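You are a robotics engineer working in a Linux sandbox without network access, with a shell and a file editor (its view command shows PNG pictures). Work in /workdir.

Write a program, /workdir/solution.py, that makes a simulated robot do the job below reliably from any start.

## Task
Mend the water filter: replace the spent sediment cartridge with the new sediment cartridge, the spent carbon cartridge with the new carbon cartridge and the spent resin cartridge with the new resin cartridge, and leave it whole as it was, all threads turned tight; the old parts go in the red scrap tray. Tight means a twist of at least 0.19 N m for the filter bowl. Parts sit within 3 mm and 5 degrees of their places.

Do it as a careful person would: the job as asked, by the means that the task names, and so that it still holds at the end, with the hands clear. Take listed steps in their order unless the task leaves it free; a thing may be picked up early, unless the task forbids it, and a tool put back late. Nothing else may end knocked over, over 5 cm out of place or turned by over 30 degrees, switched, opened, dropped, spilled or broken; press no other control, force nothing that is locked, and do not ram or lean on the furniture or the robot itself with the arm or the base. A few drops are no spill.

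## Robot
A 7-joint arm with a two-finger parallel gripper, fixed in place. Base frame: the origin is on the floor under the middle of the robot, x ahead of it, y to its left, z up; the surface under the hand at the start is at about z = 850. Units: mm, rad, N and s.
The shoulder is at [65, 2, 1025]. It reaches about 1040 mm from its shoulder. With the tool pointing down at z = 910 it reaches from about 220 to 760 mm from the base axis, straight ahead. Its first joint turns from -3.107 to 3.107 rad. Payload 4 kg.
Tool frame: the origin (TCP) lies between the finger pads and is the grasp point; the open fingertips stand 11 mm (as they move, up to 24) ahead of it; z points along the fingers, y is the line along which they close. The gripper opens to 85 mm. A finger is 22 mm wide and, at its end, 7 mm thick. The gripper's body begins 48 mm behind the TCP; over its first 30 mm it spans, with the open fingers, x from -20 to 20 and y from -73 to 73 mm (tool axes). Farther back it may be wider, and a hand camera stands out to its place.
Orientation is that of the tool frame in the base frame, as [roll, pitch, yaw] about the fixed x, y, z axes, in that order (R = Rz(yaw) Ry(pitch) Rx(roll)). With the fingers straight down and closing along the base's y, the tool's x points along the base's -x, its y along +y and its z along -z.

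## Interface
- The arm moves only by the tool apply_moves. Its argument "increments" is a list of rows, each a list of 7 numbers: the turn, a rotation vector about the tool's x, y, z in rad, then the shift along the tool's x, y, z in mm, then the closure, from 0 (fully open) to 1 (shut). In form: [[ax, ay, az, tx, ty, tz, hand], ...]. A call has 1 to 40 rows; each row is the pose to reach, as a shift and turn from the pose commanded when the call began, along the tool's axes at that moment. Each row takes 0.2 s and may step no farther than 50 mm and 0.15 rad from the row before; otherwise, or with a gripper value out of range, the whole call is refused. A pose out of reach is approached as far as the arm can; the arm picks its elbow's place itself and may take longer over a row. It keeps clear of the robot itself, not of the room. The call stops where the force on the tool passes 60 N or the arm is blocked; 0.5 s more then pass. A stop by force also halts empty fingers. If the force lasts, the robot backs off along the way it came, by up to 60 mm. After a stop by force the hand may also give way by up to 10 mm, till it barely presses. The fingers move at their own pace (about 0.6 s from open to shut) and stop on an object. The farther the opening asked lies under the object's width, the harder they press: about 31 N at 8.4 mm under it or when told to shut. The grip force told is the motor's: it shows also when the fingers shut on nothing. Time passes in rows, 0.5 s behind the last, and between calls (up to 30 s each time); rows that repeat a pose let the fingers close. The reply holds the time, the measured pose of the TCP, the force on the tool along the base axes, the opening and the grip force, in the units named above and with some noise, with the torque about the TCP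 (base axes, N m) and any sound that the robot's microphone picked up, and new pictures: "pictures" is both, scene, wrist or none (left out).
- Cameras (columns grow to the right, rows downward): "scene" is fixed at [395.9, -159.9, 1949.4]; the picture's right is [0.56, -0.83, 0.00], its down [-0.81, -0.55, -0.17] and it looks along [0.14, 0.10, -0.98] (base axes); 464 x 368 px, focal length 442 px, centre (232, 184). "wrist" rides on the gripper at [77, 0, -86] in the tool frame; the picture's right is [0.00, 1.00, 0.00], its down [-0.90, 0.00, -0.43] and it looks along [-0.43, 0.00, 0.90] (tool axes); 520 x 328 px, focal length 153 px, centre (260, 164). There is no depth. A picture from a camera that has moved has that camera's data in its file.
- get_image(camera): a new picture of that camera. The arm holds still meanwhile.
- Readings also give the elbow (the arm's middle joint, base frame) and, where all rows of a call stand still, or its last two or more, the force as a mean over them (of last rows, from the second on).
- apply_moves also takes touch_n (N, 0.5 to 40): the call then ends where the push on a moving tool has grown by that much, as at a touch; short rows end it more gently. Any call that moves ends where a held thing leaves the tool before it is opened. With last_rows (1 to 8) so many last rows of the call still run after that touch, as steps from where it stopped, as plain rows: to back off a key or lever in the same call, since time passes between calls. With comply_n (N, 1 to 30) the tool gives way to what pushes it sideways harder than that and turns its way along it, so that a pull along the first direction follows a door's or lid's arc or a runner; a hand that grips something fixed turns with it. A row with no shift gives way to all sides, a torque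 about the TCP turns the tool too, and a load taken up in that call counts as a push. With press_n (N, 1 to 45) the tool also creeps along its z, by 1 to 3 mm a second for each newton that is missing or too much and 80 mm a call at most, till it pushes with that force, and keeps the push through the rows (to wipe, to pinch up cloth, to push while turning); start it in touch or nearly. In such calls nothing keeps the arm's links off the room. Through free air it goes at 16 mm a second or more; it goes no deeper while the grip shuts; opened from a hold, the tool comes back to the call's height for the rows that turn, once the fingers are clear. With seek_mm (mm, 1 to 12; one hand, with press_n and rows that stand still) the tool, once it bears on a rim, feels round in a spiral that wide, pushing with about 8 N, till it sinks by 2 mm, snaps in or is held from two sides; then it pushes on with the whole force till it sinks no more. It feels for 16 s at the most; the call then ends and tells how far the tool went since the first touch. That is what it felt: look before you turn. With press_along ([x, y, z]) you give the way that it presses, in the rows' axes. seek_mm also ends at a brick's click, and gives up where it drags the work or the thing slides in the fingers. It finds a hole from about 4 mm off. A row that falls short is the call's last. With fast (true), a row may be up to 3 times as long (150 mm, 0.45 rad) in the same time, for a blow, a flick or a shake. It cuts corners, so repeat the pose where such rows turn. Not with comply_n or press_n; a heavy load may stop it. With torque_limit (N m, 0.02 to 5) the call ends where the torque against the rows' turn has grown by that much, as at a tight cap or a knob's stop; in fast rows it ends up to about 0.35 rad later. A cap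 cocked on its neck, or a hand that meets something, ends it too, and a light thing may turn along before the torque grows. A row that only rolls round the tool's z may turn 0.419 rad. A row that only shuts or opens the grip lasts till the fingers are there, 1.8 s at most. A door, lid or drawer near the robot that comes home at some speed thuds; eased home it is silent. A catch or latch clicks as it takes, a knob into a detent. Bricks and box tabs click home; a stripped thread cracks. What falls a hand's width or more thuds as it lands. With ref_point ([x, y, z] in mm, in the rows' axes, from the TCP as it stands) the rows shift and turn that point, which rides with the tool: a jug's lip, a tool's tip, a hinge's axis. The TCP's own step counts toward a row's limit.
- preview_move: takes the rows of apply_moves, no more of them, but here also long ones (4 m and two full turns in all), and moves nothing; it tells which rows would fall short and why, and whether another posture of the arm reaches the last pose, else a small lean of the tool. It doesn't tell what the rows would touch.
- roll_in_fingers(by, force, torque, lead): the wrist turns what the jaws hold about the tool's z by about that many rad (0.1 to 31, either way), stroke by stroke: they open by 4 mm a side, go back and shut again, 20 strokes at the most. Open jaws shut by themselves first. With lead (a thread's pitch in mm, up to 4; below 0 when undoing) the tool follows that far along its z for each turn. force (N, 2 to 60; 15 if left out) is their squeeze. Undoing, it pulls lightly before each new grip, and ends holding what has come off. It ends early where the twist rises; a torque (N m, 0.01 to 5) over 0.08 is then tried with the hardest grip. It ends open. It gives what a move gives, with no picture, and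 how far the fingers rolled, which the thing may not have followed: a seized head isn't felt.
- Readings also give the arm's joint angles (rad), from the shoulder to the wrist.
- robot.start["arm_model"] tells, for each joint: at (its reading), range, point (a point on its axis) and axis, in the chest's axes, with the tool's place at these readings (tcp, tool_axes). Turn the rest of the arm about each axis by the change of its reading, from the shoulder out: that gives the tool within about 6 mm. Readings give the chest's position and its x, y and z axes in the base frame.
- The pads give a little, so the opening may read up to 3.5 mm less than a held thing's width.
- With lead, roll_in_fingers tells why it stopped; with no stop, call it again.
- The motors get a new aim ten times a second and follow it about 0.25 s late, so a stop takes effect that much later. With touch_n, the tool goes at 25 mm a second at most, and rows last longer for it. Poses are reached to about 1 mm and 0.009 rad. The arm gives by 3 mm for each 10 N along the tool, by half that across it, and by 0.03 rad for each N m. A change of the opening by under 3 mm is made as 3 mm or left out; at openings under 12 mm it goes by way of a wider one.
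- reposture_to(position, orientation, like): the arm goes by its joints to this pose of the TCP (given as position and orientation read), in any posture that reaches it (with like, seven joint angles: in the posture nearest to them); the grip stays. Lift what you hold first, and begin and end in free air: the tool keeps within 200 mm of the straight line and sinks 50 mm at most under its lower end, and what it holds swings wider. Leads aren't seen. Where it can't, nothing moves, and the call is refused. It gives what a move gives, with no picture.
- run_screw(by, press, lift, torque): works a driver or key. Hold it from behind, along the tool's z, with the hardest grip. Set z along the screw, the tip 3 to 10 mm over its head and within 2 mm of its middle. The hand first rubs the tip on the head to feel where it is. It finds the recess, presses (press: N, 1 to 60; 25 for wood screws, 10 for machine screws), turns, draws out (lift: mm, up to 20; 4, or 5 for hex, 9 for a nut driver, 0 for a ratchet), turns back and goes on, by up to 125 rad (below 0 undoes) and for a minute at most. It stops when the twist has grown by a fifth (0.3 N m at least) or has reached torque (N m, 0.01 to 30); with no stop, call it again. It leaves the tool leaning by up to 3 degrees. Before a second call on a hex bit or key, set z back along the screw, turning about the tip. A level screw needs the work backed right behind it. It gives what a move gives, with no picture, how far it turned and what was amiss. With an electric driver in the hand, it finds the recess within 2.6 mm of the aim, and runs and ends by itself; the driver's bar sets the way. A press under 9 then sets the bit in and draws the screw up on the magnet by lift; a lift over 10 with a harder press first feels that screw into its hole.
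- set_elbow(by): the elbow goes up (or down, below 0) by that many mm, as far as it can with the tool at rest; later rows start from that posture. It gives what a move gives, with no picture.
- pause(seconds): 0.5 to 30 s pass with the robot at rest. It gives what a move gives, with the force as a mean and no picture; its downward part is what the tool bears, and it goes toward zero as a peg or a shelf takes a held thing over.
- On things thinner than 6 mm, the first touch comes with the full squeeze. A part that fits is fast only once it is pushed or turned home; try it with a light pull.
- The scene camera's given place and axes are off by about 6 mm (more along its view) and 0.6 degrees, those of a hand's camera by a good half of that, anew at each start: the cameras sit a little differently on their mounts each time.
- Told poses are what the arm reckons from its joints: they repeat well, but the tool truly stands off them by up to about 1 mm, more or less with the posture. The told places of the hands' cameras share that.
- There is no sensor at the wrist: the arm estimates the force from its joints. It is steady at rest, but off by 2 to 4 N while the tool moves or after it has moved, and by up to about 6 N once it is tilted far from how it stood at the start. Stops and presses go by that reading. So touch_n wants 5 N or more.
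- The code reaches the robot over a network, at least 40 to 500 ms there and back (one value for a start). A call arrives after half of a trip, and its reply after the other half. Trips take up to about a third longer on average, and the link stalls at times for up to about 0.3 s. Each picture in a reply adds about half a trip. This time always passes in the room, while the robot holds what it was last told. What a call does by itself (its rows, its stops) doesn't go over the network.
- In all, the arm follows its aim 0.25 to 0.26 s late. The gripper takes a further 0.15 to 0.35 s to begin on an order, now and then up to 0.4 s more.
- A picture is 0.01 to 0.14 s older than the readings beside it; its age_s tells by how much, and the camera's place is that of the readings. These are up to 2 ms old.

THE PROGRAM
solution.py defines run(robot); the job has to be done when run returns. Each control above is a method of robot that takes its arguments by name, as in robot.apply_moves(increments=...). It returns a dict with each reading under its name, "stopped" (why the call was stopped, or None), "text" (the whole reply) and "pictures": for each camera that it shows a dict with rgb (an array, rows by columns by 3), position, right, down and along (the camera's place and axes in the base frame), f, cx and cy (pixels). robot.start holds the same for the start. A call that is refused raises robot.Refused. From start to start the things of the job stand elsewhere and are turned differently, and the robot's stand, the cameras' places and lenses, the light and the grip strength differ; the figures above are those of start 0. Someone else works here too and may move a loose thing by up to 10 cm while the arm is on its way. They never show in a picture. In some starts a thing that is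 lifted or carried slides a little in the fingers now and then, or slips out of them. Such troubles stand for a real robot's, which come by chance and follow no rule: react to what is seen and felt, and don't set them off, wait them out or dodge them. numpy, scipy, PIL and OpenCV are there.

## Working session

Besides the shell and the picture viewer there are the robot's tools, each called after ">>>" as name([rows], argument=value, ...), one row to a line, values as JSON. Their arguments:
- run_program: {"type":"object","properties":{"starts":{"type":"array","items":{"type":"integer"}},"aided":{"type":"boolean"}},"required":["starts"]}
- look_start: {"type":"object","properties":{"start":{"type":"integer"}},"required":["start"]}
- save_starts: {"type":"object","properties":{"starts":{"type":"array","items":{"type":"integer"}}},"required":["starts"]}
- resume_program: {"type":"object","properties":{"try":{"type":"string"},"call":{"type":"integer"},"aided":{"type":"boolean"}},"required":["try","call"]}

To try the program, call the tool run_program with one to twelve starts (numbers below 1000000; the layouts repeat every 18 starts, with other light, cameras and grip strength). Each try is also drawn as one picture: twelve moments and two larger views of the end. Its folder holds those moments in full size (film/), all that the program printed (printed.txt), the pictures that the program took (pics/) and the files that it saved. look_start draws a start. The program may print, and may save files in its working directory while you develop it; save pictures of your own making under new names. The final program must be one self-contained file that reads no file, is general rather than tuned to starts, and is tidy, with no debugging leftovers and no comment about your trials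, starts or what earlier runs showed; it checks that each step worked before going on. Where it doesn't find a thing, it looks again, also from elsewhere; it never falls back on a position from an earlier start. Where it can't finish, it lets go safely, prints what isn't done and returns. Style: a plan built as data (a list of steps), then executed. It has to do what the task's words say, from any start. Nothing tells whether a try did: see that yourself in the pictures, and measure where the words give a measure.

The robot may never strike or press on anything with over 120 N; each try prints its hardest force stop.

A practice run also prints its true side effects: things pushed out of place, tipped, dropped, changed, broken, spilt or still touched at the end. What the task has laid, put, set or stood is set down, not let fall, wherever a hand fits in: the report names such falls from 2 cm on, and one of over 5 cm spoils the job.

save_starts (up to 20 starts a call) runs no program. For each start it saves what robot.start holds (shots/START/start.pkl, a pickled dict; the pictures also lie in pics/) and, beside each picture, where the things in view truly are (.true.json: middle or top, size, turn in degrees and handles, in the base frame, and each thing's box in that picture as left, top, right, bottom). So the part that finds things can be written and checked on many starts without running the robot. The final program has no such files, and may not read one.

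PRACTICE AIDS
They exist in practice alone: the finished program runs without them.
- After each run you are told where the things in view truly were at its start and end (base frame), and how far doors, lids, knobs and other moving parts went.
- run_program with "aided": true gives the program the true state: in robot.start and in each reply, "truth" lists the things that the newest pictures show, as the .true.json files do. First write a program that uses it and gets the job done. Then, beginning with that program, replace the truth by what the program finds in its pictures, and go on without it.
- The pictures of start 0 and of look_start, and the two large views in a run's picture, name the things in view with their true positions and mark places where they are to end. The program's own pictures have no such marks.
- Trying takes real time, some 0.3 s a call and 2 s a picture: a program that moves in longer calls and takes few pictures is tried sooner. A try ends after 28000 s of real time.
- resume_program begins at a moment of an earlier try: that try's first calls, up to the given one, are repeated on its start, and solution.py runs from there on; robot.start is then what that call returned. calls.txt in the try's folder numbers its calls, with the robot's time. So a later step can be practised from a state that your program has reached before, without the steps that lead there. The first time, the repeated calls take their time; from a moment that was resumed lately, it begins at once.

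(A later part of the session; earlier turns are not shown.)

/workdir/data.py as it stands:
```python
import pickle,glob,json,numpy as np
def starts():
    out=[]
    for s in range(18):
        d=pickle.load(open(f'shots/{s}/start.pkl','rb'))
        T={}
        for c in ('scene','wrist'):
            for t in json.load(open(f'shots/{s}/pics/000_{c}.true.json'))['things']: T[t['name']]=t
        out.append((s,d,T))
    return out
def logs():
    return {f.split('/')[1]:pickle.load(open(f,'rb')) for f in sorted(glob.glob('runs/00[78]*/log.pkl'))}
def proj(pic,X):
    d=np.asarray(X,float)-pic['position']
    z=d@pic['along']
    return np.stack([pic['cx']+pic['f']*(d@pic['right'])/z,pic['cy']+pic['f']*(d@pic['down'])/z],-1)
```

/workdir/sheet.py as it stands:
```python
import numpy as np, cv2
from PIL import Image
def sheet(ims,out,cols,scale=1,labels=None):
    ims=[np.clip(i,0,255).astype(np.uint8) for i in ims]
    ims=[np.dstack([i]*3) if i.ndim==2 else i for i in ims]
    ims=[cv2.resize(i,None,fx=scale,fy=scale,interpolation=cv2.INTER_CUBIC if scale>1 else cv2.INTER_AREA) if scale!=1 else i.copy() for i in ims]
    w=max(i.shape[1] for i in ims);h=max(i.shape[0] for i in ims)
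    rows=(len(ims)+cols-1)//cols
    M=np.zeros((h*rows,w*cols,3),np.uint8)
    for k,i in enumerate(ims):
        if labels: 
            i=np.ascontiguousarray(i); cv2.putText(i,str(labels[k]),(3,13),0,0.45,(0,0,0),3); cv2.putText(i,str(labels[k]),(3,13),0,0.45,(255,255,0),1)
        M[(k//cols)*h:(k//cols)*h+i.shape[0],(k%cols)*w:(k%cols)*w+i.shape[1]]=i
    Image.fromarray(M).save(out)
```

```bash
cd /workdir && sed -n 1,420p src/job.py
```

```text
# ----------------------------------------------------------------------------
# Finding, taking and putting parts
# ----------------------------------------------------------------------------

CARRY_HEIGHT = BENCH + 165      # a carried part's foot passes over the filter at this height


class Workshop:
    """What the robot knows about the bench, and its ways to handle the parts."""

    def __init__(self, robot):
        self.arm = Arm(robot)
        self.eyes = Eyes(robot, self.arm)
        self.bar = Part("steady bar", BAR, 34, 26)
        self.bowls = {k: Part(f"{k} bowl", BOWL, 50, 92, screwed=True) for k in KINDS}
        self.new = {k: Part(f"new {k} cartridge", cartridge(CAP_COLOURS[k], NEW_COLOURS[k]), 37, 84) for k in KINDS}
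        self.spent = {k: Part(f"spent {k} cartridge", cartridge(CAP_COLOURS[k], "brown"), 37, 84) for k in KINDS}
        self.parts = [self.bar, *self.bowls.values(), *self.new.values(), *self.spent.values()]
        self.filter = self.tray = None
        self.offsets = dict(zip(KINDS, (-PITCH, 0.0, PITCH)))   # of each kind's station, along the filter
        self.held = self.hold = None    # the part in the hand, and its pose in the tool frame
        self.whereabouts = None         # where a part that is missing should be sought first
        self.bench = OnBench(self)

    # Looking

    def look(self):
        view = self.eyes.look()
        if self.held:
            self.check_hold(view)
            view.cover([self.held.pose.place(self.held.shape.hull(3))])
        return view

    def check_hold(self, view):
        """Measures how the held part sits in the fingers; it may have slid."""
        part, hand = self.held, self.arm.pose
        expected = hand @ self.hold
        axes = turn(bearing(np.cross(hand.R[:, 1], UP)) * UP)

        def refit(pose, spread):
            return fit(part.shape, pose, [view], spread, axes, hand.p, reaches=(3, 2, 1.5))

        best = max((refit(expected.shifted(-slide * UP), [0, 0.5, 4, 0, 0, 0]) for slide in (0, -4, 4, 8, 12, 16)),
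                   key=lambda f: f.count - 0.3 * norm(f.pose.p - expected.p))
        freer = refit(best.pose, [2, 0.5, 3, 0, 0 if part.round else 0.03, 0])
        if not part.round or freer.count > 1.4 * best.count + 3:
            best = freer
        part.pose = best.pose if best.support > 0.4 else expected
        self.hold = hand.inverse() @ part.pose
        trace("hold", self, best, expected)

    def go_over(self, p, twist=0.0, height=BENCH + 230):
        """Takes the empty hand to where its camera looks down on p."""
        heading = self.arm.azimuth(p) + twist
        spot = point(p, height) - 25 * direction(heading)
        spot = self.arm.around(self.arm.azimuth(spot), np.clip(self.arm.radius(spot), 300, 800), height)
        self.arm.set_opening(FULL_OPEN)
        self.arm.travel(Pose(spot, orient(heading)))

    def overlook(self, azimuth):
        """Pictures of the bench in this direction, from high up."""
        self.arm.set_opening(FULL_OPEN)
        self.arm.travel(Pose(self.arm.around(azimuth, 400, BENCH + 330), orient(azimuth, 0.25)))
        self.arm.raise_elbow()
        return self.eyes.survey()

    def outlooks(self, p):
        """Pictures from one place after another, first toward p."""
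        for aside in (0, 0.5, -0.5, 1.0, -1.0):
            yield self.overlook(self.arm.azimuth(p) + aside)

    def clutter(self, but):
        things = [(p.shape, p.pose) for p in self.parts if p.pose and p is not but]
        things += [(FILTER_BULK, self.filter.at_height(BENCH)), (TRAY, self.tray)]
        clutter = Clutter(self.eyes.recent, self.arm.shoulder)
        if but.pose and but is not self.held:
            clutter.leave_out(but.shape, but.pose)
        clutter.add(things)
        return clutter

    def find_tray(self, views):
        """Returns whether the tray shows well in one of the views."""
        lies = [upright(BENCH * UP, a) for a in np.arange(30) * np.pi / 30]
        for view in views:
            starts = [pose for _, pose in search(TRAY, lies, [view], self.filter.p, 600, step=6, least=0.5)[:2]]
            fits = [fit(TRAY, pose, [view], [6, 6, 0, 0, 0, 0.06]) for pose in starts + [self.tray] if pose]
            best = max(fits, key=lambda f: f.count, default=None)
            trace("tray", best)
            if best and best.support > 0.55 and best.count > 50:
                self.tray = best.pose
                return True
        return False

    def find_filter_again(self, views):
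        """Refits the filter to the pegs and collars of the bowls that are on it."""
        row = Row(BOWL, [self.offsets[kind] for kind in KINDS if self.bowls[kind].screwed])
        spread = [3, 3, 0.3, 0, 0, 0.03]
        best = fit(row, self.filter, views, spread)
        if best.support < 0.78:
            lies = [upright(SEAT * UP, self.filter.heading + a) for a in np.arange(-0.7, 0.71, 0.04)]
            starts = search(row, lies, views[-1:], self.filter.p, 160, step=3, least=0.03)[:6]
            best = max([best] + [fit(row, pose, views, spread) for _, pose in starts], key=lambda f: f.count)
        trace("filter", self, best)
        if best.support < 0.55 or best.count < 40:
            raise Mishap("the filter is not to be seen")
        self.move_filter(best.pose.at_height(SEAT))

    def move_filter(self, pose):
        for part in self.parts:
            if part.pose and part is not self.held and self.on_filter(part):
                part.pose = pose @ self.filter.inverse() @ part.pose
        self.filter = pose

    def on_filter(self, part):
        x, y, z = self.filter.inverse().place(part.pose.p)
        return stands(part.pose) and abs(wrap(2 * np.pi * x / PITCH)) < 0.5 and abs(y) < 6 and abs(x) < 90 and z > -6

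    def measure(self, part, views, span=20):
        """Refits a part near where it was last seen; returns whether it is there."""
        pose, shape = part.pose, part.shape
        lie = Pose(pose.p[2] * UP, pose.R)
        starts = [pose] + [p for _, p in search(shape, [lie], views[-1:], pose.p, span, step=2, least=0.1)[:2]]
        if not part.round:
            spread = [4, 4, 5, 0.01, 0.02, 0.05]
        elif stands(pose):
            spread = [4, 4, 3, 0, 0, 0]
        else:
            spread = [5, 5, 4, 0.12, 0.12, 0.12]
        best = max((fit(shape, start, views, spread) for start in starts), key=lambda f: f.count)
        trace("measure", self, part, best)
        if best.support < 0.42 or best.count < 20 * len(views):
            return False
        part.pose = best.pose
        return True

    def candidates(self, part, views, fallen):
        known = [middle_of(p.shape, p.pose) for p in self.parts if p.pose and p is not part and p.round == part.round]
        found = search(part.shape, part.lies(fallen), views, self.arm.shoulder, 920, least=0.22)
        return [pose for _, pose in found
                if all(norm((middle_of(part.shape, pose) - other)[:2]) > 28 for other in known + part.misses)]

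    def locate(self, part):
        """Seeks a part whose place is not known, and looks at what it finds from close by."""
        near = self.filter.p if self.whereabouts is None else self.whereabouts
        part.misses = []
        for views in self.outlooks(near):
            for pose in self.candidates(part, views, fallen=True)[:3]:
                if self.inspect(part, pose):
                    return
                part.misses.append(middle_of(part.shape, pose))
        raise Mishap(f"the {part.name} is not to be seen")

    def inspect(self, part, pose):
        """Looks down on a place; returns whether the part is there, and notes how it lies."""
        self.go_over(middle_of(part.shape, pose))
        views = self.eyes.survey()[:1]
        around = middle_of(part.shape, pose)
        found = search(part.shape, part.lies(True), views, around, 45, step=3, least=0.2)
        trace("inspect", self, part, found)
        for _, part.pose in found[:2]:
            if self.measure(part, views):
                if not stands(part.pose) or part.pose.p[2] > BENCH + 9:
                    self.study_fallen(part, views)
                elif part.shape is not BOWL and part.round and self.bore(part.pose.place(92 * UP), UP, views) < 0.6:
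                    part.pose = part.pose.turned([np.pi, 0, 0], middle_of(part.shape, part.pose))
                return True
        part.pose = None
        return False

    def study_fallen(self, part, views):
        """Looks at a fallen part from both ends: for its true height, and for the bore in a cartridge's foot."""
        middle = middle_of(part.shape, part.pose)
        lengthwise = bearing(part.pose.axis if part.round and not stands(part.pose) else part.pose.R[:, 0])
        for heading in (lengthwise, lengthwise + np.pi):
            spot = point(middle + 70 * direction(heading), BENCH + 210)
            twist = np.clip(wrap(heading - self.arm.azimuth(spot)), -2.3, 2.3)
            if 300 < self.arm.radius(spot) < 800:
                self.arm.travel(Pose(spot, orient(self.arm.azimuth(spot) + twist)))
                views = views + self.eyes.survey()[:1]
        loose = fit(part.shape, part.pose, views, [10, 10, 12, 0.25, 0.25, 0.25], reaches=(8, 6, 5, 3, 2, 1.5))
        if loose.support > 0.4:
            part.pose = loose.pose
        if part.round and part.shape is not BOWL and not stands(part.pose):
            foot = self.bore(part.pose.p, -part.pose.axis, views)
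            top = self.bore(part.pose.place(part.shape.height * UP), part.pose.axis, views)
            trace("bore", foot, top)
            if top < foot:
                part.pose = part.pose.turned(np.pi * part.pose.R[:, 0], middle_of(part.shape, part.pose))

    @staticmethod
    def bore(centre, normal, views):
        """How bright the middle of a cartridge's end is against the rest of it: low at the bore."""
        a = unit(np.cross(normal, [0.3, 0.5, 0.8]))
        angles = np.arange(12)[:, None] * np.pi / 6
        ring = np.cos(angles) * a + np.sin(angles) * np.cross(normal, a)
        facing = [(unit(v.camera.p - centre) @ normal, k) for k, v in enumerate(views)
                  if v.sees(centre + 12 * ring).min() > 0.9]
        cos, best = max(facing, default=(0, 0))
        if cos < 0.2:
            return 0.8
        value, project = views[best].hsv[2], views[best].project
        return float(np.median(sample(value, project(centre + 1.5 * ring)))
                     / np.median(sample(value, project(centre + 12 * ring))))

    # Choosing how to hold a part and where to put it

    def best_pose(self, part, places, hold, twists, clutter, rise=0.0):
        """The cheapest of the places, spun to suit the hand, as (cost, pose).

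        The arm should also reach `rise` higher without tipping the part.
        """
        best = (np.inf, None)
        points = hand_points(part.width + 20)
        for place, cost in places:
            for pose in part.spins(place, hold, self.arm.azimuth(place.p), twists):
                hand = pose @ hold.inverse()
                total = cost + 6 * abs(self.arm.wrist_angles(hand)[2])
                total += 3 * max(SPARE - self.arm.spare(hand.shifted(rise * UP)), 0)
                if total < best[0] and self.arm.reaches(hand, 8 if clutter else 2):
                    if hand.place(points)[:, 2].min() > BENCH - 0.5:
                        total += 0.5 * clutter.intrusion(hand.place(points)) if clutter else 0
                        best = min(best, (total, pose), key=lambda b: b[0])
        return best

    def best_grasp(self, part, pose, goal, clutter):
        """The best way to take a part that lies at `pose` to the goal, as (cost, hold, hand)."""
        best = (np.inf, None, None)
        places = goal.places(part, clutter)
        seated = pose is part.pose and self.on_filter(part)
        for hold, awkward in part.holds(pose):
            if awkward > best[0] or ((seated or goal.fitted) and hold.axis[2] > -np.cos(0.5)):
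                continue
            twists, around = (OnFilter.twists, None) if seated else (ANY_TWIST, clutter)
            cost, source = self.best_pose(part, [(pose, awkward)], hold, twists, around, 25)
            if cost < best[0]:
                around = None if goal.fitted else clutter
                cost += self.best_pose(part, places, hold, goal.twists, around, goal.guided + 10)[0]
                if cost < best[0]:
                    best = (cost, hold, source @ hold.inverse())
        return best

    def can_stand_up(self, part, pose, clutter):
        return any(self.best_pose(part, [(pose, 0)], hold, ANY_TWIST, clutter)[0] < 40
                   for hold, _ in part.holds(pose) if abs(hold.axis[2]) > 0.4)

    def choose_grasp(self, part, goal):
        """Straight to the goal if that can be done; else by way of the bench."""
        clutter = self.clutter(part)
        ways = [(goal, 0)]
        if part.round:
            ways += [(self.bench, 150)] + ([] if stands(part.pose) else [(LaidOnBench(self), 250)])
        best = (np.inf, None, None)
        for way, detour in ways:
            if detour < best[0]:
                cost, _, hand = self.best_grasp(part, part.pose, way, clutter)
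                best = min(best, (cost + detour, way, hand), key=lambda b: b[0])
        trace("grasp", self, part, best)
        if best[1] is None:
            raise Mishap(f"the {part.name} is out of reach")
        return best[1:]

    # Handling

    def approach(self, part, hand):
        """Brings the open fingers round a part, checking on the way that it is still there."""
        planned = part.pose

        def aim(lift):
            now, was = middle_of(part.shape, part.pose), middle_of(part.shape, planned)
            along = 0 if part.round and stands(planned) else 2 if part.round else 0
            swing = wrap(bearing(part.pose.R[:, along]) - bearing(planned.R[:, along]))
            target = hand.turned(swing * UP, was).shifted(now - was)
            return target.at_height(max(target.p[2], min(hand.p[2], BENCH + 28)) + lift)

        top = part.pose.place(part.shape.hull())[:, 2].max()
        above = top + 30 - hand.p[2]
        self.arm.set_opening(part.width + 18)
        self.arm.travel(aim(above + 55))
        views = []
        for lift in (above, 0):
            views.append(self.look())
            if not self.measure(part, views):
                self.lose(part)
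            if lift:
                self.arm.move(aim(lift))
        self.arm.move(aim(above), tolerance=1.2)
        if self.arm.feel(aim(0), step=5) and self.arm.pose.p[2] > aim(0).p[2] + 5:
            raise Mishap(f"something is in the way of the {part.name}")
        if stands(part.pose) and not self.measure(part, [self.look()], span=8):
            self.lose(part)

    def lose(self, part):
        self.whereabouts = part.pose.p
        if not self.on_filter(part):
            part.pose = None
        raise Mishap(f"the {part.name} is not where it was")

    def close_on(self, part):
        self.arm.open_to(0)
        if abs(self.arm.opening - part.width) > 4:
            self.arm.open_to(part.width + 18)
            self.lose(part)
        self.take_hold(part)

    def take_hold(self, part):
        hand = self.arm.pose
        side = -1 if part.round else np.sign(hand.R[:, 1] @ part.pose.R[:, 1])
        hold = hand.inverse() @ squared(part.pose, hand, side * hand.R[:, 1])
        self.held, self.hold = part, hold.shifted([0, -hold.place(part.grip_height * UP)[1], 0])
        self.arm.set_opening(0)
        self.arm.load_width = part.width
        self.look()

    def carry(self, pose, how="move", **options):
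        """Moves the hand so that the held part comes to a pose."""
        return getattr(self.arm, how)(pose @ self.hold.inverse(), self.hold.p, **options)

    def lift(self, by, step=12.0):
        self.carry((self.arm.pose @ self.hold).shifted(by * UP), step=step)

    def grip_on_axis(self, bowl, twist):
        """Shuts the fingers on a bowl on its neck, with the tool on the thread's axis."""
        def hand():
            return Pose(bowl.pose.place(bowl.grip_height * UP), orient(self.arm.azimuth(bowl.pose.p) + twist))

        self.approach(bowl, hand())
        self.arm.move(hand(), tolerance=0.8)
        self.arm.open_to(0)

    def unscrew(self, bowl):
        """Turns a bowl under a light pull, so that it rises off its neck as soon as the thread lets go."""
        self.grip_on_axis(bowl, -STROKE / 2)
        first, seat = self.arm.pose, bowl.pose
        for stroke in range(9):
            gripped = self.arm.pose
            for third in range(3):
                tight = stroke == third == 0 and seat.p[2] < SEAT + 3
                self.arm.twist(-STROKE / 3, pull=0 if tight else 5)
                if self.arm.pose.p[2] > gripped.p[2] + 6:
                    bowl.pose, bowl.screwed = seat.shifted((self.arm.pose.p[2] - first.p[2]) * UP), False
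                    return self.take_hold(bowl)
            self.arm.open_to(bowl.width + 18)
            risen = min((stroke + 1) * STROKE * THREAD_LEAD / (2 * np.pi), SEAT + THREAD_RUN - seat.p[2])
            self.arm.move(first.shifted(risen * UP), tolerance=1.0)
            self.arm.open_to(0)
        self.arm.open_to(bowl.width + 18)
        raise Mishap(f"the {bowl.name} does not come off")

    def lift_off(self, load):
        """Lifts the held part straight off its place, without a turn that might catch a thread.

        `load` is what the empty hand bore.
        """
        part, start = self.held, self.arm.pose
        covers_cartridge = part.shape is BOWL and self.on_filter(part)
        self.lift(16, step=8)
        if self.arm.load - load > 10:
            self.arm.move(start, step=4)
            self.held, part.screwed = None, covers_cartridge
            self.arm.open_to(part.width + 18)
            raise Mishap(f"the {part.name} does not come free")
        if covers_cartridge:
            self.lift(SEAT + 104 - (self.arm.pose @ self.hold).p[2])

    def put(self, goal):
        """Sets the held part down at the goal by touch, and lets go."""
        part = self.held
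        for _ in range(4):
            clutter = None if goal.fitted else self.clutter(part)
            place = self.best_pose(part, goal.places(part, clutter), self.hold, goal.twists, clutter)[1]
            if place is None:
                break
            floor = CARRY_HEIGHT + (0 if stands(place) and stands(part.pose) else 30)
            self.carry(goal.lookout(part, place).at_height(floor), "travel", floor=floor)
            view = self.look()
            self.eyes.recent = self.eyes.recent[-5:] + [view]
            place = goal.review(part, place, view)
            trace("place", self, part, place)
            if place:
                self.carry(place.at_height(floor))
                if self.lower(part, place, goal):
                    return self.release()
        raise Mishap(f"there is no way to put the {part.name} down")

    def lower(self, part, place, goal):
        """Returns whether the held part has come to rest at its place; if not, it is lifted again."""
        def height():
            self.look()
            return part.pose.p[2] - place.p[2]

        clear = goal.guided + 9
        self.carry(place.shifted(clear * UP))
        self.look()
        self.carry(place.shifted(clear * UP), tolerance=0.7 if goal.fitted else 3)
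        touched = clear > 40 and self.carry(place.shifted(20 * UP), "feel", step=5)
        touched = touched or self.carry(place.shifted(-8 * UP), "feel", step=2.5)
        if height() > 4:
            touched = self.carry(place.shifted(-8 * UP), "feel", step=2.5)
            if height() > 4 and goal.fitted:
                self.arm.press_down(12, seek_mm=5)
                self.carry((self.arm.pose @ self.hold).at_height(place.p[2] - 8), "feel", step=2.5)
        trace("lower", self, part, place, touched)
        if touched and height() < (4 if goal.fitted else 8):
            if goal.fitted:
                self.arm.press_down(goal.push)
            return True
        self.lift(clear + 10 - height())
        return False

    def release(self):
        """Opens, rises, and looks at how the part has stayed."""
        part, self.held = self.held, None
        part.pose = self.arm.pose @ self.hold
        if stands(part.pose):
            part.pose = upright(part.pose.p, part.pose.heading)
        self.arm.open_to(part.width + 14)
        top = part.pose.place(part.shape.hull())[:, 2].max()
        self.arm.move(self.arm.pose.at_height(max(top + 70, BENCH + 140)), step=15)
        if not self.measure(part, [self.look()]):
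            self.whereabouts, part.pose = part.pose.p, None
```

```bash
cd /workdir && sed -n 421,640p src/job.py; cat src/trace.py build.py lg.sh summ.py sub.py
```

```text
    def bring(self, part, goal):
        """Gets a part to its goal from wherever it is, if need be in stages."""
        for _ in range(5):
            way = goal
            if self.held is not part:
                if part.pose is None:
                    self.locate(part)
                if goal.holds(part):
                    return
                load = self.arm.load
                if part.screwed:
                    self.unscrew(part)
                else:
                    way, hand = self.choose_grasp(part, goal)
                    self.approach(part, hand)
                    self.close_on(part)
                self.lift_off(load)
            self.put(way)
        if not (part.pose and goal.holds(part)):
            raise Mishap(f"the {part.name} does not stay where it is put")

    def recover(self, mishap):
        """Makes ready to try again."""
        if isinstance(mishap, Dropped):
            self.whereabouts = self.arm.pose.p
            self.held.pose, self.held = None, None
        self.arm.move(self.arm.pose.at_height(max(self.arm.pose.p[2], BENCH + 210)))


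# ----------------------------------------------------------------------------
# The steps of the job
# ----------------------------------------------------------------------------

class Job(Workshop):
    def station(self, kind):
        return OnFilter(self, self.offsets[kind], SEAT, guided=18, push=15)

    def find_filter(self):
        """Finds the filter by its bar."""
        azimuth = self.arm.azimuth(self.arm.pose.p)
        self.arm.settle_posture(Pose(self.arm.around(azimuth, 380, BENCH + 330), orient(azimuth)))
        lies = [upright(BAR_SEAT * UP, a) for a in np.arange(45) * np.pi / 45]
        for views in self.outlooks(self.arm.pose.p):
            found = search(BAR, lies, views, self.arm.shoulder, 900, least=0.62)
            if found:
                self.filter = found[0][1].at_height(SEAT)
                return
        raise Mishap("the filter is not to be seen")

    def find_scrap_tray(self):
        for views in self.outlooks(self.tray.p if self.tray else self.filter.p):
            if self.find_tray(views):
                return
        raise Mishap("the red tray is not to be seen")

    def calibrate(self):
        """Views of the bar from all round tell where it is and how the cameras sit on their mounts."""
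        far, scene = self.overlook(self.arm.azimuth(self.filter.p))
        lies = [upright(BAR_SEAT * UP, self.filter.heading + a) for a in np.arange(-0.8, 0.81, 0.05)]
        found = search(BAR, lies, [far], self.filter.p, 160, least=0.5)
        if not found:
            raise Mishap("the steady bar is not to be seen")
        bar = fit(BAR, found[0][1], [far], [8, 8, 0, 0, 0, 0.05]).pose
        azimuth, views = self.arm.azimuth(bar.p), [far]
        for twist, aside in ((1.5, 0), (0, 45), (0, -45), (-1.5, 0)):
            spot = point(bar.p + aside * direction(azimuth + np.pi / 2), BENCH + 205)
            self.arm.travel(Pose(spot, orient(azimuth + twist)))
            views.append(self.eyes.look())
        found = fit(BAR, bar, views, [8, 8, 0.5, 0, 0, 0.05], mount_spread=[3, 3, 6, 0.006, 0.006, 0.006],
                    reaches=(10, 8, 6, 4, 3, 2, 1.5, 1.5))
        trace("calibrate", self, found)
        if found.support < 0.65:
            raise Mishap("the views of the steady bar do not agree")
        self.eyes.mount["wrist"] = found.mount
        self.bar.pose, self.filter = found.pose, found.pose.at_height(SEAT)
        self.eyes.mount["scene"] = self.scene_mount(scene)
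        self.eyes.recent = [far, scene]
        for part in self.new.values():
            part.pose = next(iter(self.candidates(part, [far, scene], fallen=False)), None)

    def scene_mount(self, view):
        """The shift of the scene camera that puts the bar where the wrist camera found it."""
        lie = Pose(BAR_SEAT * UP, self.bar.pose.R)
        for _, pose in search(BAR, [lie], [view], self.bar.pose.p, 40, step=2, least=0.5)[:1]:
            off = self.bar.pose.p - fit(BAR, pose, [view], [4, 4, 0, 0, 0, 0.02]).pose.p
            mount = np.concatenate([view.camera.R.T @ (view.camera.p + off - view.told.p), np.zeros(3)])
            view.remount(mount)
            return mount
        return self.eyes.mount["scene"]

    def take_bar_off(self):
        self.bring(self.bar, self.bench)

    def tell_stations_apart(self):
        """The caps of the spent cartridges show their colours through the bowls."""
        self.go_over(self.filter.p)
        view = self.look()
        self.find_filter_again([view])
        ring = 14 * direction(np.arange(24) * np.pi / 12) + 92 * UP
        offsets = (-PITCH, 0.0, PITCH)
        r, g, b = np.array([np.median(sample(view.rgb, view.project(self.filter.place(ring + [x, 0, 0]))), axis=0)
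                            for x in offsets]).T
        picks = {"sediment": np.argmax(b / r), "carbon": np.argmax(g * g / (r * b)), "resin": np.argmax(r / g)}
        trace("stations", r, g, b, picks)
        if len(set(picks.values())) < 3:
            raise Mishap("the cartridges' colours are unclear")
        for kind, k in picks.items():
            self.offsets[kind] = offsets[k]
            self.bowls[kind].pose = self.spent[kind].pose = self.station(kind).pose()

    def take_bowl_off(self, kind):
        if self.bowls[kind].screwed:
            self.overlook(self.arm.azimuth(self.filter.p))
            self.go_over(self.filter.p)
            self.find_filter_again([self.look()])
        self.bring(self.bowls[kind], self.bench)

    def scrap_spent(self, kind):
        if not self.held:
            self.find_scrap_tray()
        self.bring(self.spent[kind], InTray(self))

    def seat_new(self, kind):
        part = self.new[kind]
        if not self.held and part.pose and not self.on_filter(part):
            self.whereabouts = part.pose.p
            self.inspect(part, part.pose)
        self.bring(part, self.station(kind))

    def put_bowl_on(self, kind):
        bowl = self.bowls[kind]
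        self.bring(bowl, OnFilter(self, self.offsets[kind], SEAT + THREAD_RUN, guided=86, push=6))

    def tighten_bowl(self, kind):
        bowl = self.bowls[kind]
        self.grip_on_axis(bowl, STROKE / 2)
        for _ in range(3):
            stopped, _ = self.arm.roll(by=24, force=30, lead=THREAD_LEAD, torque=TIGHT)
            if stopped:
                break
        self.arm.move(self.arm.pose.shifted(55 * UP), step=12)
        bowl.pose = self.station(kind).pose()
        if not self.measure(bowl, [self.look()]) or "torque asked for" not in stopped or bowl.pose.p[2] > SEAT + 2.5:
            raise Mishap(f"the {bowl.name} is not tight")
        bowl.screwed = True

    def put_bar_on(self):
        if not self.held:
            self.overlook(self.arm.azimuth(self.filter.p))
        self.bring(self.bar, OnFilter(self, 0.0, BAR_SEAT, guided=13, push=6))

    def withdraw(self):
        self.overlook(self.arm.azimuth(self.filter.p))

    def let_go_safely(self):
        if self.held:
            self.put(self.bench if stands(self.held.pose) else LaidOnBench(self))
        self.arm.move(self.arm.pose.at_height(max(self.arm.pose.p[2], BENCH + 260)))
        self.arm.open_to(FULL_OPEN)


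# ----------------------------------------------------------------------------
# The plan
# ----------------------------------------------------------------------------

@dataclass(frozen=True)
class Step:
    title: str
    action: object
    arguments: tuple = ()
    tries: int = 6


def build_plan():
    plan = [Step("find the filter", Job.find_filter),
            Step("calibrate the cameras", Job.calibrate),
            Step("find the scrap tray", Job.find_scrap_tray),
            Step("take the steady bar off", Job.take_bar_off),
            Step("tell the stations apart", Job.tell_stations_apart)]
    for kind in KINDS:
        plan += [Step(f"unscrew the {kind} bowl and stand it aside", Job.take_bowl_off, (kind,)),
                 Step(f"put the spent {kind} cartridge in the scrap tray", Job.scrap_spent, (kind,)),
                 Step(f"seat the new {kind} cartridge", Job.seat_new, (kind,)),
                 Step(f"put the {kind} bowl back", Job.put_bowl_on, (kind,)),
                 Step(f"screw the {kind} bowl tight", Job.tighten_bowl, (kind,))]
    return plan + [Step("put the steady bar back", Job.put_bar_on),
                   Step("take the hand clear", Job.withdraw)]


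def execute(job, step, robot):
    """Does a step, trying again after a mishap; returns whether it worked."""
    mishap = None
    for _ in range(step.tries):
        try:
            trace("step", job, step)
            if mishap:
                job.recover(mishap)
            step.action(job, *step.arguments)
            return True
        except (Mishap, robot.Refused) as error:
            mishap = error
            trace("mishap", error)
            print(f"{step.title}: {error}")
    return False


def run(robot):
    job, plan = Job(robot), build_plan()
    for done, step in enumerate(plan):
        if not execute(job, step, robot):
            execute(job, Step("let go safely", Job.let_go_safely, tries=3), robot)
            print("Not done: " + "; ".join(later.title for later in plan[done:]))
            return
    print("The filter is mended.")
_LOG=open('log.txt','w'); _T={}; _N=[0]
def _f(v,n=1): return '['+' '.join('%.*f'%(n,x) for x in np.ravel(v))+']'
def _P(p): return 'None' if p is None else _f(p.p)+(' h%.1f'%np.degrees(p.heading) if p.axis[2]>.9999 else ' ax'+_f(p.axis,3))
def _err(name,shape,pose):
    name='filter bowl' if 'bowl' in name else name
    ts=[t for t in _T.get('truth',[]) if t['name']==name and 'centre' in t]
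    if not ts: return ''
    m=pose.place(shape.height/2*UP); t=min(ts,key=lambda t:norm(m-t['centre']))
    return ' ERR'+_f(m-t['centre'])+' tilt%s'%t['tilt']
def trace(what,*a):
    w=lambda *s: (print('%6.1f'%_T.get('clock',0),what,*s,file=_LOG),_LOG.flush())
    if what=='arm':
        arm=a[0]; r=arm.reply; _T['clock']=r['clock']
        if r is _T.get('last'): return
        _T['last']=r; _N[0]+=1
        heard=[l for l in r['text'].split('\n') if 'heard' in l or 'sound' in l or 'since the first' in l or 'short' in l]
        if not r.get('pictures'): w('#%d'%(_N[0]-1),_f(arm.pose.p),'z'+_f(arm.pose.axis,2),'o%.1f'%arm.opening,'F'+_f(r['contact_force'],0),'M%.2f'%r['moment'][2],'q'+_f(arm.joints,2),(r['stopped'] or '')[:110],r.get('fingers rolled',''),*[h[:200] for h in heard])
    elif what=='view':
        if a[2].get('truth'):
            _T['truth']=a[2]['truth']; was=_T.setdefault('was',{})
            for t in a[2]['truth']:
                if 'centre' not in t or t['name']=='filter bowl': continue
                c=np.array(t['centre']); o=was.get(t['name'])
                if t['name']==_T.get('held'): was.pop(t['name'],0); continue
                if o is not None and norm(c-o)>(4 if 'cartridge' in t['name'] or 'filter' in t['name'] or 'bar' in t['name'] else 1.5): w('MOVED',t['name'],_f(o,0),_f(c-o,0),t['tilt']); o=None
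                if o is None: was[t['name']]=c
        _N[0]+=1; _T['pic']=_T.get('pic',0)+1; w('#%d'%(_N[0]-1),a[1],'pic',_T['pic'])
    elif what=='step': w('=====',a[1].title,'@%d'%(_N[0]-1)); _save(*a)
    elif what=='hold':
        j,b,e=a; _T['held']=j.held.name; _T.get('was',{}).pop(j.held.name,0); w(j.held.name,'%.2f %d'%(b.support,b.count),'chg',_f(j.held.pose.p-e.p),'hold',_P(j.hold),_err(j.held.name,j.held.shape,j.held.pose))
    elif what=='filter': w('%.2f %d'%(a[1].support,a[1].count),_P(a[1].pose),'chg',_f(a[1].pose.p-a[0].filter.p),[_f(a[1].pose.p[:2]-t['centre'][:2]) for t in _T.get('truth',[]) if t['name']=='water filter base'])
    elif what=='tray': w(a[0] and '%.2f %d %s'%(a[0].support,a[0].count,_P(a[0].pose)))
    elif what=='mishap': w(a[0]); _T['held']=None
    elif what=='measure': _T['held']=None; w(a[1].name,'%.2f %d'%(a[2].support,a[2].count),_P(a[2].pose),_err(a[1].name,a[1].shape,a[2].pose))
    elif what=='inspect': w(a[1].name,[('%.2f'%s,_P(p)) for s,p in a[2][:3]])
    elif what=='grasp': w(a[1].name,'%.0f'%a[2][0],type(a[2][1]).__name__,_P(a[2][2]),None if a[2][2] is None else _f(a[0].arm.wrist_angles(a[2][2]),2))
    elif what=='place': w(a[1].name,_P(a[2]))
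    elif what=='lower': w(a[1].name,_f(a[1].pose.p-a[2].p),a[3])
    elif what=='calibrate': w('%.2f %d'%(a[1].support,a[1].count),_P(a[1].pose),'MOUNT',_f(a[1].mount,4),_err('steady bar',BAR,a[1].pose))
    else: w(*a)

_run=run
def run(robot):
    import traceback
    try: _run(robot)
    except Exception:
        print(traceback.format_exc()[-700:].replace('~','').replace('^',''))

import io as _io
class _Pk(pickle.Pickler):
    def persistent_id(self,o):
        if isinstance(o,type) and globals().get(o.__name__) is o and o.__module__==Pose.__module__: return o.__name__
        if o is _T.get('robot'): return 'ROBOT'
        if o is BOWL: return 'BOWL'
        if o is BAR: return 'BAR'
class _Up(pickle.Unpickler):
    def persistent_load(self,n): return _T['robot'] if n=='ROBOT' else globals()[n]
def _save(job,step):
    _T['robot']=job.arm.robot
    rec,rep=job.eyes.recent,job.arm.reply; job.eyes.recent=[]; job.arm.reply=None
    with open('state_%d.pkl'%(_N[0]-1),'wb') as f: _Pk(f).dump((job,step.title,_T.get('truth')))
    job.eyes.recent,job.arm.reply=rec,rep
"""build.py | build.py final | build.py [resume RUN CALL] [extra pieces]"""
import sys,re,base64
args=sys.argv[1:]
names=['head0','geom','view','shapes','motion','eyes','parts','goals','job']
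src='\n\n\n'.join(open(f'src/{n}.py').read().strip('\n') for n in names)+'\n'
if 'final' in args:
    src=re.sub(r'^ *trace\(.*\)\n','',src,flags=re.M).replace('import pickle\n','')
else:
    src+='\n\n'+open('src/trace.py').read()
    if args[:1]==['resume']:
        blob=base64.b64encode(open(f'runs/{args[1]}/state_{args[2]}.pkl','rb').read())
        src+=f'''
def _run(robot):
    import base64
    _T['robot']=robot; _N[0]={args[2]}+1
    job,title,_T['truth']=_Up(_io.BytesIO(base64.b64decode({blob!r}))).load()
    job.arm.note(robot.pause(seconds=0.5))
    job.eyes.survey()
    plan=build_plan(); k=[s.title for s in plan].index(title)
    for step in plan[k:k+_STEPS]:
        if not execute(job,step,robot): print('FAILED',step.title); break
_STEPS={args[3] if len(args)>3 and args[3].isdigit() else 99}
'''
        args=[a for a in args[3:] if not a.isdigit()]
    for extra in args: src+='\n\n'+open(f'src/{extra}.py').read()
open('solution.py','w').write(src); compile(src,'solution.py','exec'); print(len(src.split('\n')),'lines')
#!/bin/bash
# lg.sh RUN "step text" N [nth]: compact log from a step on
n=$(grep -n "step.*$2" runs/$1/log.txt | sed -n "${4:-1}p" | cut -d: -f1)
sed -n "$n,\$p" runs/$1/log.txt | grep -v " view " | head -$3 | sed -E 's/ q\[([^ ]* ){2}([^ ]*) ([^ ]* ){3}([^]]*)\]/ q3=\2 q7=\4/; s/stopped in row ([0-9]+): the force on the tool changed.*/TOUCH \1/; s/ arm / /; s/z\[-?0.00 -?0.00 -1.00\] //; s/ +$//; s/ cartridge//' | cut -c1-165
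import sys,glob,re,numpy as np
for run in sorted(glob.glob(f'runs/{sys.argv[1]}*'),key=lambda r:int(r.split('start')[1])):
    L=open(run+'/log.txt').read().split('\n'); out=[]; step=''; worst={}; low={}
    for l in L:
        w=l.split()
        if len(w)<2: continue
        if w[1]=='step': step=l[18:]
        if w[1]=='mishap' or 'MOVED' in l: out.append(re.sub(' +',' ',l.replace('view ','').replace(' cartridge',''))[:110])
        if 'it sank' in l or 'since the first' in l: out.append(f'{w[0]} seek {step}')
        if 'blocked' in l or '60 N' in l: out.append(f'{w[0]} BLOCK {step}')
        if w[1] in('hold','measure','filter','tray','calibrate'):
            m=re.search(r' ([01]\.\d\d) (\d+) ',l)
            if m and float(m.group(1))<low.get(w[1],(9,))[0]: low[w[1]]=(float(m.group(1)),w[0])
            m=re.search(r'ERR\[(.*?)\]',l)
            if m:
                e=np.array(m.group(1).split(),float); e=np.linalg.norm(e[:2])
                if e>worst.get(w[1],(0,))[0]: worst[w[1]]=(round(float(e),1),w[0])
        if w[1]=='hold':
            m=re.search(r'chg \[(.*?)\]',l); c=np.array(m.group(1).split(),float)
            if np.linalg.norm(c)>2.5: out.append(f'{w[0]} slide{c}')
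    rolls=[l.split()[-1] for l in L if 'torque asked' in l]
    print(run[5:],'err',*[f'{k[0]}{v[0]}@{v[1]}' for k,v in worst.items()],'| sup',*[f'{k[0]}{v[0]}@{v[1]}' for k,v in low.items()],'| rolls',*rolls)
    if out: print('    ','; '.join(out)[:int(sys.argv[2]) if len(sys.argv)>2 else 700])
def sub(path, old, new, n=1):
    path='/workdir/src/'+path+'.py'
    s=open(path).read()
    assert s.count(old)>=1, (path, old)
    assert n is None or s.count(old)==n, (path, old, s.count(old))
    open(path,'w').write(s.replace(old,new))
```

```bash
cd /workdir && cat t_common.py; for s in 2 7; do echo "== $s"; grep -n "mishap\|step \|MOVED\|left the tool" runs/014_start$s/log.txt | sed -n '12,26p' | cut -c1-200; done; ls runs/014_start2 | head -40; ls runs/014_start2/pics | wc -l
```

```text
import data,numpy as np,dev,cv2,time
from sheet import sheet
globals().update(dev.load('head0','geom','view','shapes','motion','eyes','parts'))
def mkview(e,mount=np.zeros(6)):
    g=bench_gain(e['pic']['rgb'])
    hand=Pose(e['p'],e['R'])
    return View(e['pic'],g if g is not None else np.ones(3),mount if e['cam']=='wrist' else np.zeros(6),[hand.place(b) for b in finger_blocks(e['opening'])] if e['cam']=='wrist' else [])
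def tr(e,name): 
    r=[t for t in e['truth'] if t['name']==name]
    return r[0] if r else None
def draw(shape,pose,view,Z=4,half=None,reach=1.5):
    im=cv2.resize(np.clip(view.rgb*(0.5+0.5*view.clear[...,None]),0,255).astype(np.uint8),None,fx=Z,fy=Z,interpolation=cv2.INTER_CUBIC)
    allp=[]
    for c,p,t,i in shape.outline(pose.inverse().place(view.camera.p)):
        for u in view.project(pose.place(p)):
            allp.append(u); cv2.circle(im,tuple(int(round(x)) for x in (u+0.5)*Z-0.5),1,(255,255,255),-1)
    m,_=border_marks(shape,pose,view,reach)
    for u in m[:,3:5]: cv2.circle(im,tuple(int(round(x)) for x in (u+0.5)*Z-0.5),1,(255,0,255),-1)
    if half:
        allp=np.array(allp); c=((allp.min(0)+allp.max(0))/2*Z).astype(int); h=np.array(half)*Z
        c=np.clip(c,h,np.array(im.shape[1::-1])-h)
        im=im[c[1]-h[1]:c[1]+h[1],c[0]-h[0]:c[0]+h[0]]
    return im
import json,pickle,glob
from PIL import Image
def filev(f,op=85,mount=np.zeros(6)):
    j=json.load(open(f.replace('.png','.json'))); j['rgb']=np.array(Image.open(f).convert('RGB'))
    g=bench_gain(j['rgb']); v=View(j,g,mount,[])
    if 'wrist' in f:
        cam=Pose(np.array([77.,0,-86]),np.array([[0,1,0],[-.9017,0,-.4323],[-.4323,0,.9017]]).T)
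        v.hand=v.told@cam.inverse(); v.cover([v.hand.place(b) for b in finger_blocks(op)])
    return v
import re
def vec(s): return np.array([float(x) for x in s.split()])
def logged(run,kinds=('measure',)):
    """yields dict(kind,name,view file,opening,mount,pose p,err,line) for lines of a run's log"""
    files=sorted(glob.glob(f'{run}/pics/*.png'))[2:]
    mount=np.zeros(6); op=85; f=None; step=''
    for l in open(f'{run}/log.txt'):
        w=l.split()
        if w[1]=='step': step=l[18:].strip()
        if w[1]=='arm': op=float(re.search(r' o([\d.]+) ',l).group(1))
        if w[1]=='view' and w[3]=='wrist': f=files[int(w[5])-1]
        if w[1]=='calibrate': mount=vec(re.search(r'MOUNT \[(.*?)\]',l).group(1))
        if w[1] in kinds:
            e=re.search(r'ERR\[(.*?)\] tilt(\d+)',l); p=re.search(r'\[(.*?)\]',l)
            yield dict(kind=w[1],name=re.match(r'[a-z ]*',l[l.index(w[1])+len(w[1])+1:]).group(0).strip(),f=f,op=op,mount=mount,p=vec(p.group(1)) if p else None,err=vec(e.group(1)) if e else None,tilt=int(e.group(2)) if e else None,line=l,step=step,t=float(w[0]))
== 2
369: 486.8 step ===== put the spent carbon cartridge in the scrap tray @271
409: 515.8 step ===== seat the new carbon cartridge @296
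452: 548.9 step ===== put the carbon bowl back @323
468: 561.4 arm #334 [435.2 -116.7 1108.9] z[0.00 -0.00 -1.00] o33.2 F[-0 -0 -0] M-0.15 q[-0.15 0.18 0.19 1.45 -0.03 1.50 0.04] stopped in row 7: the held thing left the tool; the commanded pose is now
469: 561.4 mishap it slipped out of the fingers
470: 561.4 step ===== put the carbon bowl back @334
473: 564.7 view MOVED empty shampoo bottle [385 -240 907] [-10 -14 0] 0
506: 586.3 mishap the carbon bowl is not where it was
507: 586.3 step ===== put the carbon bowl back @355
521: 599.2 mishap the carbon bowl is not where it was
522: 599.2 step ===== put the carbon bowl back @364
545: 624.1 mishap the carbon bowl is not where it was
546: 624.1 step ===== put the carbon bowl back @381
566: 638.9 mishap the carbon bowl is not where it was
567: 638.9 step ===== put the carbon bowl back @393
== 7
363: 474.5 step ===== put the spent carbon cartridge in the scrap tray @265
403: 503.9 step ===== seat the new carbon cartridge @290
447: 536.7 step ===== put the carbon bowl back @318
463: 549.2 arm #329 [504.5 -162.0 1108.5] z[-0.00 0.00 -1.00] o35.6 F[1 1 -1] M0.05 q[-0.31 0.39 0.08 1.17 -0.03 1.59 0.03] stopped in row 7: the held thing left the tool; the commanded pose is now th
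464: 549.2 mishap it slipped out of the fingers
465: 549.2 step ===== put the carbon bowl back @329
551: 627.5 mishap the carbon bowl is not to be seen
552: 627.5 step ===== put the carbon bowl back @392
567: 644.5 mishap the carbon bowl is not where it was
568: 644.5 step ===== put the carbon bowl back @402
584: 663.5 mishap the carbon bowl is not where it was
585: 663.5 step ===== put the carbon bowl back @413
607: 683.6 mishap the carbon bowl is not where it was
608: 683.6 step ===== put the carbon bowl back @427
631: 705.2 mishap the carbon bowl is not where it was
calls.txt
film
film.png
log.txt
pics
printed.txt
solution.py
state_0.pkl
state_111.pkl
state_137.pkl
state_15.pkl
state_165.pkl
state_19.pkl
state_190.pkl
state_203.pkl
state_271.pkl
state_296.pkl
state_323.pkl
state_334.pkl
state_355.pkl
state_364.pkl
state_381.pkl
state_393.pkl
state_4.pkl
state_413.pkl
state_42.pkl
state_44.pkl
304
```

```bash
cd /workdir && sed -n '452,545p' runs/014_start2/log.txt | sed -E 's/ q\[.*\]//' | cut -c1-230
```

```text
 548.9 step ===== put the carbon bowl back @323
 548.9 grasp carbon bowl 0 OnFilter [414.5 -132.4 942.8] ax[0.000 0.000 -1.000] [0.00 0.98 -0.00]
 551.3 arm #324 [414.6 -132.0 1048.6] z[-0.01 0.00 -1.00] o68.2 F[-0 -0 -1] M-0.08  
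 551.3 view #325 wrist pic 102
 551.3 measure carbon bowl 0.95 77 [414.5 -132.6 851.1] h-20.3  ERR[0.5 -0.6 1.4] tilt0
 552.8 arm #326 [414.3 -132.0 993.2] z[-0.00 -0.00 -1.00] o68.2 F[0 -1 1] M-0.20  
 552.8 view #327 wrist pic 103
 552.8 measure carbon bowl 0.98 158 [414.5 -132.5 850.7] h-20.3  ERR[0.5 -0.5 1.0] tilt0
 553.9 arm #328 [414.2 -133.2 993.8] z[-0.00 -0.00 -1.00] o68.2 F[0 -1 1] M-0.08  
 556.6 arm #329 [414.9 -132.2 942.8] z[0.00 0.00 -1.00] o68.2 F[-0 1 1] M-0.25  
 556.6 view #330 wrist pic 104
 556.6 measure carbon bowl 0.95 77 [414.6 -132.2 850.0] h-20.3  ERR[0.6 -0.2 0.3] tilt0
 558.4 arm #331 [415.0 -132.3 943.2] z[0.00 0.00 -1.00] o48.6 F[-0 1 1] M-0.25  
 558.4 view #332 wrist pic 105
 558.4 hold carbon bowl 0.94 76 chg [0.1 0.2 -0.2] hold [-0.4 -0.2 93.4] ax[-0.000 0.000 -1.000]  ERR[0.7 0.1 -0.9] tilt0
 559.8 arm #333 [415.4 -132.2 959.5] z[0.00 -0.00 -1.00] o48.6 F[-1 -1 -0] M-0.42  
 561.4 arm #334 [435.2 -116.7 1108.9] z[0.00 -0.00 -1.00] o33.2 F[-0 -0 -0] M-0.15 stopped in row 7: the held thing left the tool; the commanded pose is now the measured one  heard: thud
 561.4 mishap it slipped out of the fingers
 561.4 step ===== put the carbon bowl back @334
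 562.4 arm #335 [435.3 -116.7 1109.0] z[0.00 -0.00 -1.00] o0.0 F[-0 0 -0] M-0.08  
 564.7 arm #336 [441.8 -118.3 1180.0] z[0.23 -0.08 -0.97] o84.7 F[0 -2 1] M-0.16  
 564.7 view MOVED empty shampoo bottle [385 -240 907] [-10 -14 0] 0
 564.7 view #337 wrist pic 106
 564.7 view #338 scene pic 107
 570.6 arm #339 [515.2 -275.4 1080.1] z[-0.00 -0.00 -1.00] o84.7 F[-2 -0 2] M-0.22  
 570.6 view #340 wrist pic 108
 570.6 view #341 scene pic 109
 570.6 inspect carbon bowl [('0.72', '[557.1 -309.1 852.0] h0.0'), ('0.65', '[560.1 -315.1 886.0] h0.0'), ('0.60', '[543.8 -308.0 913.0] ax[0.342 0.940 0.000]')]
 570.6 measure carbon bowl 0.25 14 [555.5 -308.8 852.2] h0.0  ERR[-33.5 -134.8 -34.5] tilt0
 570.6 measure carbon bowl 0.22 13 [554.1 -308.2 886.0] h0.0  ERR[-34.9 -134.2 -0.7] tilt0
 573.1 arm #342 [366.2 -160.4 1080.0] z[0.00 -0.00 -1.00] o84.7 F[0 -1 0] M-0.19  
 573.1 view #343 wrist pic 110
 573.1 view #344 scene pic 111
 573.1 inspect carbon bowl [('0.85', '[382.1 -184.1 852.0] h0.0'), ('0.78', '[388.1 -184.1 886.0] h0.0'), ('0.26', '[477.4 -178.1 913.0] ax[-1.000 0.000 0.000]')]
 573.1 measure carbon bowl 0.41 29 [384.6 -185.6 851.8] h0.0  ERR[67.6 9.4 31.1] tilt92
 573.1 measure carbon bowl 0.29 20 [391.8 -185.8 885.5] h0.0  ERR[74.8 9.2 64.8] tilt92
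 574.8 arm #345 [374.4 -156.5 1079.7] z[0.00 -0.00 -1.00] o84.7 F[0 -0 1] M-0.09  
 574.8 view #346 wrist pic 112
 574.8 view #347 scene pic 113
 574.8 inspect carbon bowl [('0.82', '[384.1 -183.1 852.0] h0.0'), ('0.78', '[393.1 -183.1 886.0] h0.0'), ('0.24', '[464.4 -165.1 913.0] ax[-1.000 0.000 0.000]')]
 574.8 measure carbon bowl 0.37 29 [387.3 -184.5 851.9] h0.0  ERR[70.3 10.5 31.2] tilt92
 574.8 measure carbon bowl 0.31 22 [395.1 -184.5 885.5] h0.0  ERR[78.1 10.5 64.8] tilt92
 577.7 arm #348 [452.2 78.1 1180.3] z[0.24 0.05 -0.97] o84.7 F[-1 -2 2] M-0.20  
 577.7 view #349 wrist pic 114
 577.7 view #350 scene pic 115
 583.7 arm #351 [334.4 -163.0 1080.8] z[-0.00 -0.00 -1.00] o84.7 F[0 -0 1] M-0.07  
 583.7 view #352 wrist pic 116
 583.7 view #353 scene pic 117
 583.7 inspect carbon bowl [('0.85', '[371.1 -182.1 852.0] h0.0'), ('0.77', '[374.1 -182.1 886.0] h0.0'), ('0.26', '[286.0 -251.3 913.0] ax[0.766 0.643 0.000]')]
 583.7 measure carbon bowl 0.42 28 [370.5 -181.4 852.4] h0.0  ERR[53.5 13.6 31.7] tilt92
 583.7 grasp carbon bowl 1 OnFilter [370.5 -181.4 944.4] ax[0.000 0.000 -1.000] [0.00 0.96 -0.00]
 586.3 arm #354 [370.1 -181.8 1049.7] z[-0.00 -0.00 -1.00] o67.9 F[-1 -1 1] M-0.15  
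 586.3 view #355 wrist pic 118
 586.3 measure carbon bowl 0.33 26 [383.8 -188.1 852.5] h0.0  ERR[66.8 6.9 31.8] tilt92
 586.3 mishap the carbon bowl is not where it was
 586.3 step ===== put the carbon bowl back @355
 587.4 arm #356 [370.3 -181.7 1060.2] z[0.00 -0.00 -1.00] o67.9 F[-1 -2 -1] M-0.19  
 589.7 arm #357 [405.6 -201.0 1180.3] z[0.21 -0.12 -0.97] o84.7 F[-1 -2 -0] M-0.05  
 589.7 view #358 wrist pic 119
 589.7 view #359 scene pic 120
 594.5 arm #360 [355.0 -171.8 1079.4] z[0.00 -0.01 -1.00] o84.7 F[-1 -2 3] M-0.03  
 594.5 view #361 wrist pic 121
 594.5 view #362 scene pic 122
 594.5 inspect carbon bowl [('0.76', '[373.1 -181.1 852.0] h0.0'), ('0.76', '[379.1 -184.1 886.0] h0.0'), ('0.26', '[461.5 -184.9 913.0] ax[-0.985 0.174 0.000]')]
 594.5 measure carbon bowl 0.44 32 [375.5 -182.2 852.8] h0.0  ERR[58.5 12.8 32.1] tilt92
 594.5 grasp carbon bowl 10 OnFilter [375.5 -182.2 944.8] ax[0.000 0.000 -1.000] [0.00 0.97 1.60]
 599.2 arm #363 [375.9 -182.5 1050.1] z[-0.00 0.01 -1.00] o67.9 F[-0 -2 2] M-0.30  
 599.2 view #364 wrist pic 123
 599.2 measure carbon bowl 0.32 25 [380.3 -161.5 852.9] h0.0  ERR[63.3 33.5 32.2] tilt92
 599.2 mishap the carbon bowl is not where it was
 599.2 step ===== put the carbon bowl back @364
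 600.3 arm #365 [375.8 -182.5 1060.5] z[0.00 0.01 -1.00] o67.9 F[-1 -1 1] M-0.20  
 604.3 arm #366 [406.6 -200.1 1179.9] z[0.21 -0.12 -0.97] o84.7 F[-0 1 0] M-0.15  
 604.3 view #367 wrist pic 124
 604.3 view #368 scene pic 125
 609.1 arm #369 [358.1 -171.6 1079.9] z[0.00 -0.00 -1.00] o84.7 F[0 -1 2] M-0.15  
 609.1 view #370 wrist pic 126
 609.1 view #371 scene pic 127
 609.1 inspect carbon bowl [('0.79', '[377.1 -184.1 852.0] h0.0'), ('0.79', '[383.1 -184.1 886.0] h0.0'), ('0.26', '[437.3 -263.2 913.0] ax[-0.643 0.766 0.000]')]
 609.1 measure carbon bowl 0.40 31 [376.5 -181.7 853.1] h0.0  ERR[59.5 13.3 32.4] tilt92
 609.1 measure carbon bowl 0.43 30 [383.3 -185.2 885.4] h0.0  ERR[66.3 9.8 64.7] tilt92
 611.7 arm #372 [453.7 -184.8 1059.8] z[-0.00 -0.00 -1.00] o84.7 F[-1 -0 2] M-0.23  
 611.7 view #373 wrist pic 128
 611.7 view #374 scene pic 129
 615.6 arm #375 [360.0 -191.4 1060.3] z[-0.00 0.00 -1.00] o84.7 F[-0 -1 0] M-0.16  
 618.2 arm #376 [314.0 -184.6 1059.8] z[0.00 -0.00 -1.00] o84.7 F[0 0 1] M-0.37  
 618.2 view #377 wrist pic 130
 618.2 view #378 scene pic 131
 618.2 grasp carbon bowl 2 OnFilter [383.3 -185.2 977.4] ax[0.000 0.000 -1.000] [0.00 1.08 -0.40]
 622.9 arm #379 [379.2 -185.9 1081.7] z[-0.00 -0.00 -1.00] o67.9 F[-2 1 0] M-0.13  
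 624.1 arm #380 [383.0 -185.6 1082.6] z[0.00 0.00 -1.00] o67.9 F[0 -0 1] M-0.14  
 624.1 view #381 wrist pic 132
 624.1 measure carbon bowl 0.34 27 [378.3 -190.8 884.5] h0.0  ERR[61.3 4.2 63.8] tilt92
 624.1 mishap the carbon bowl is not where it was
```

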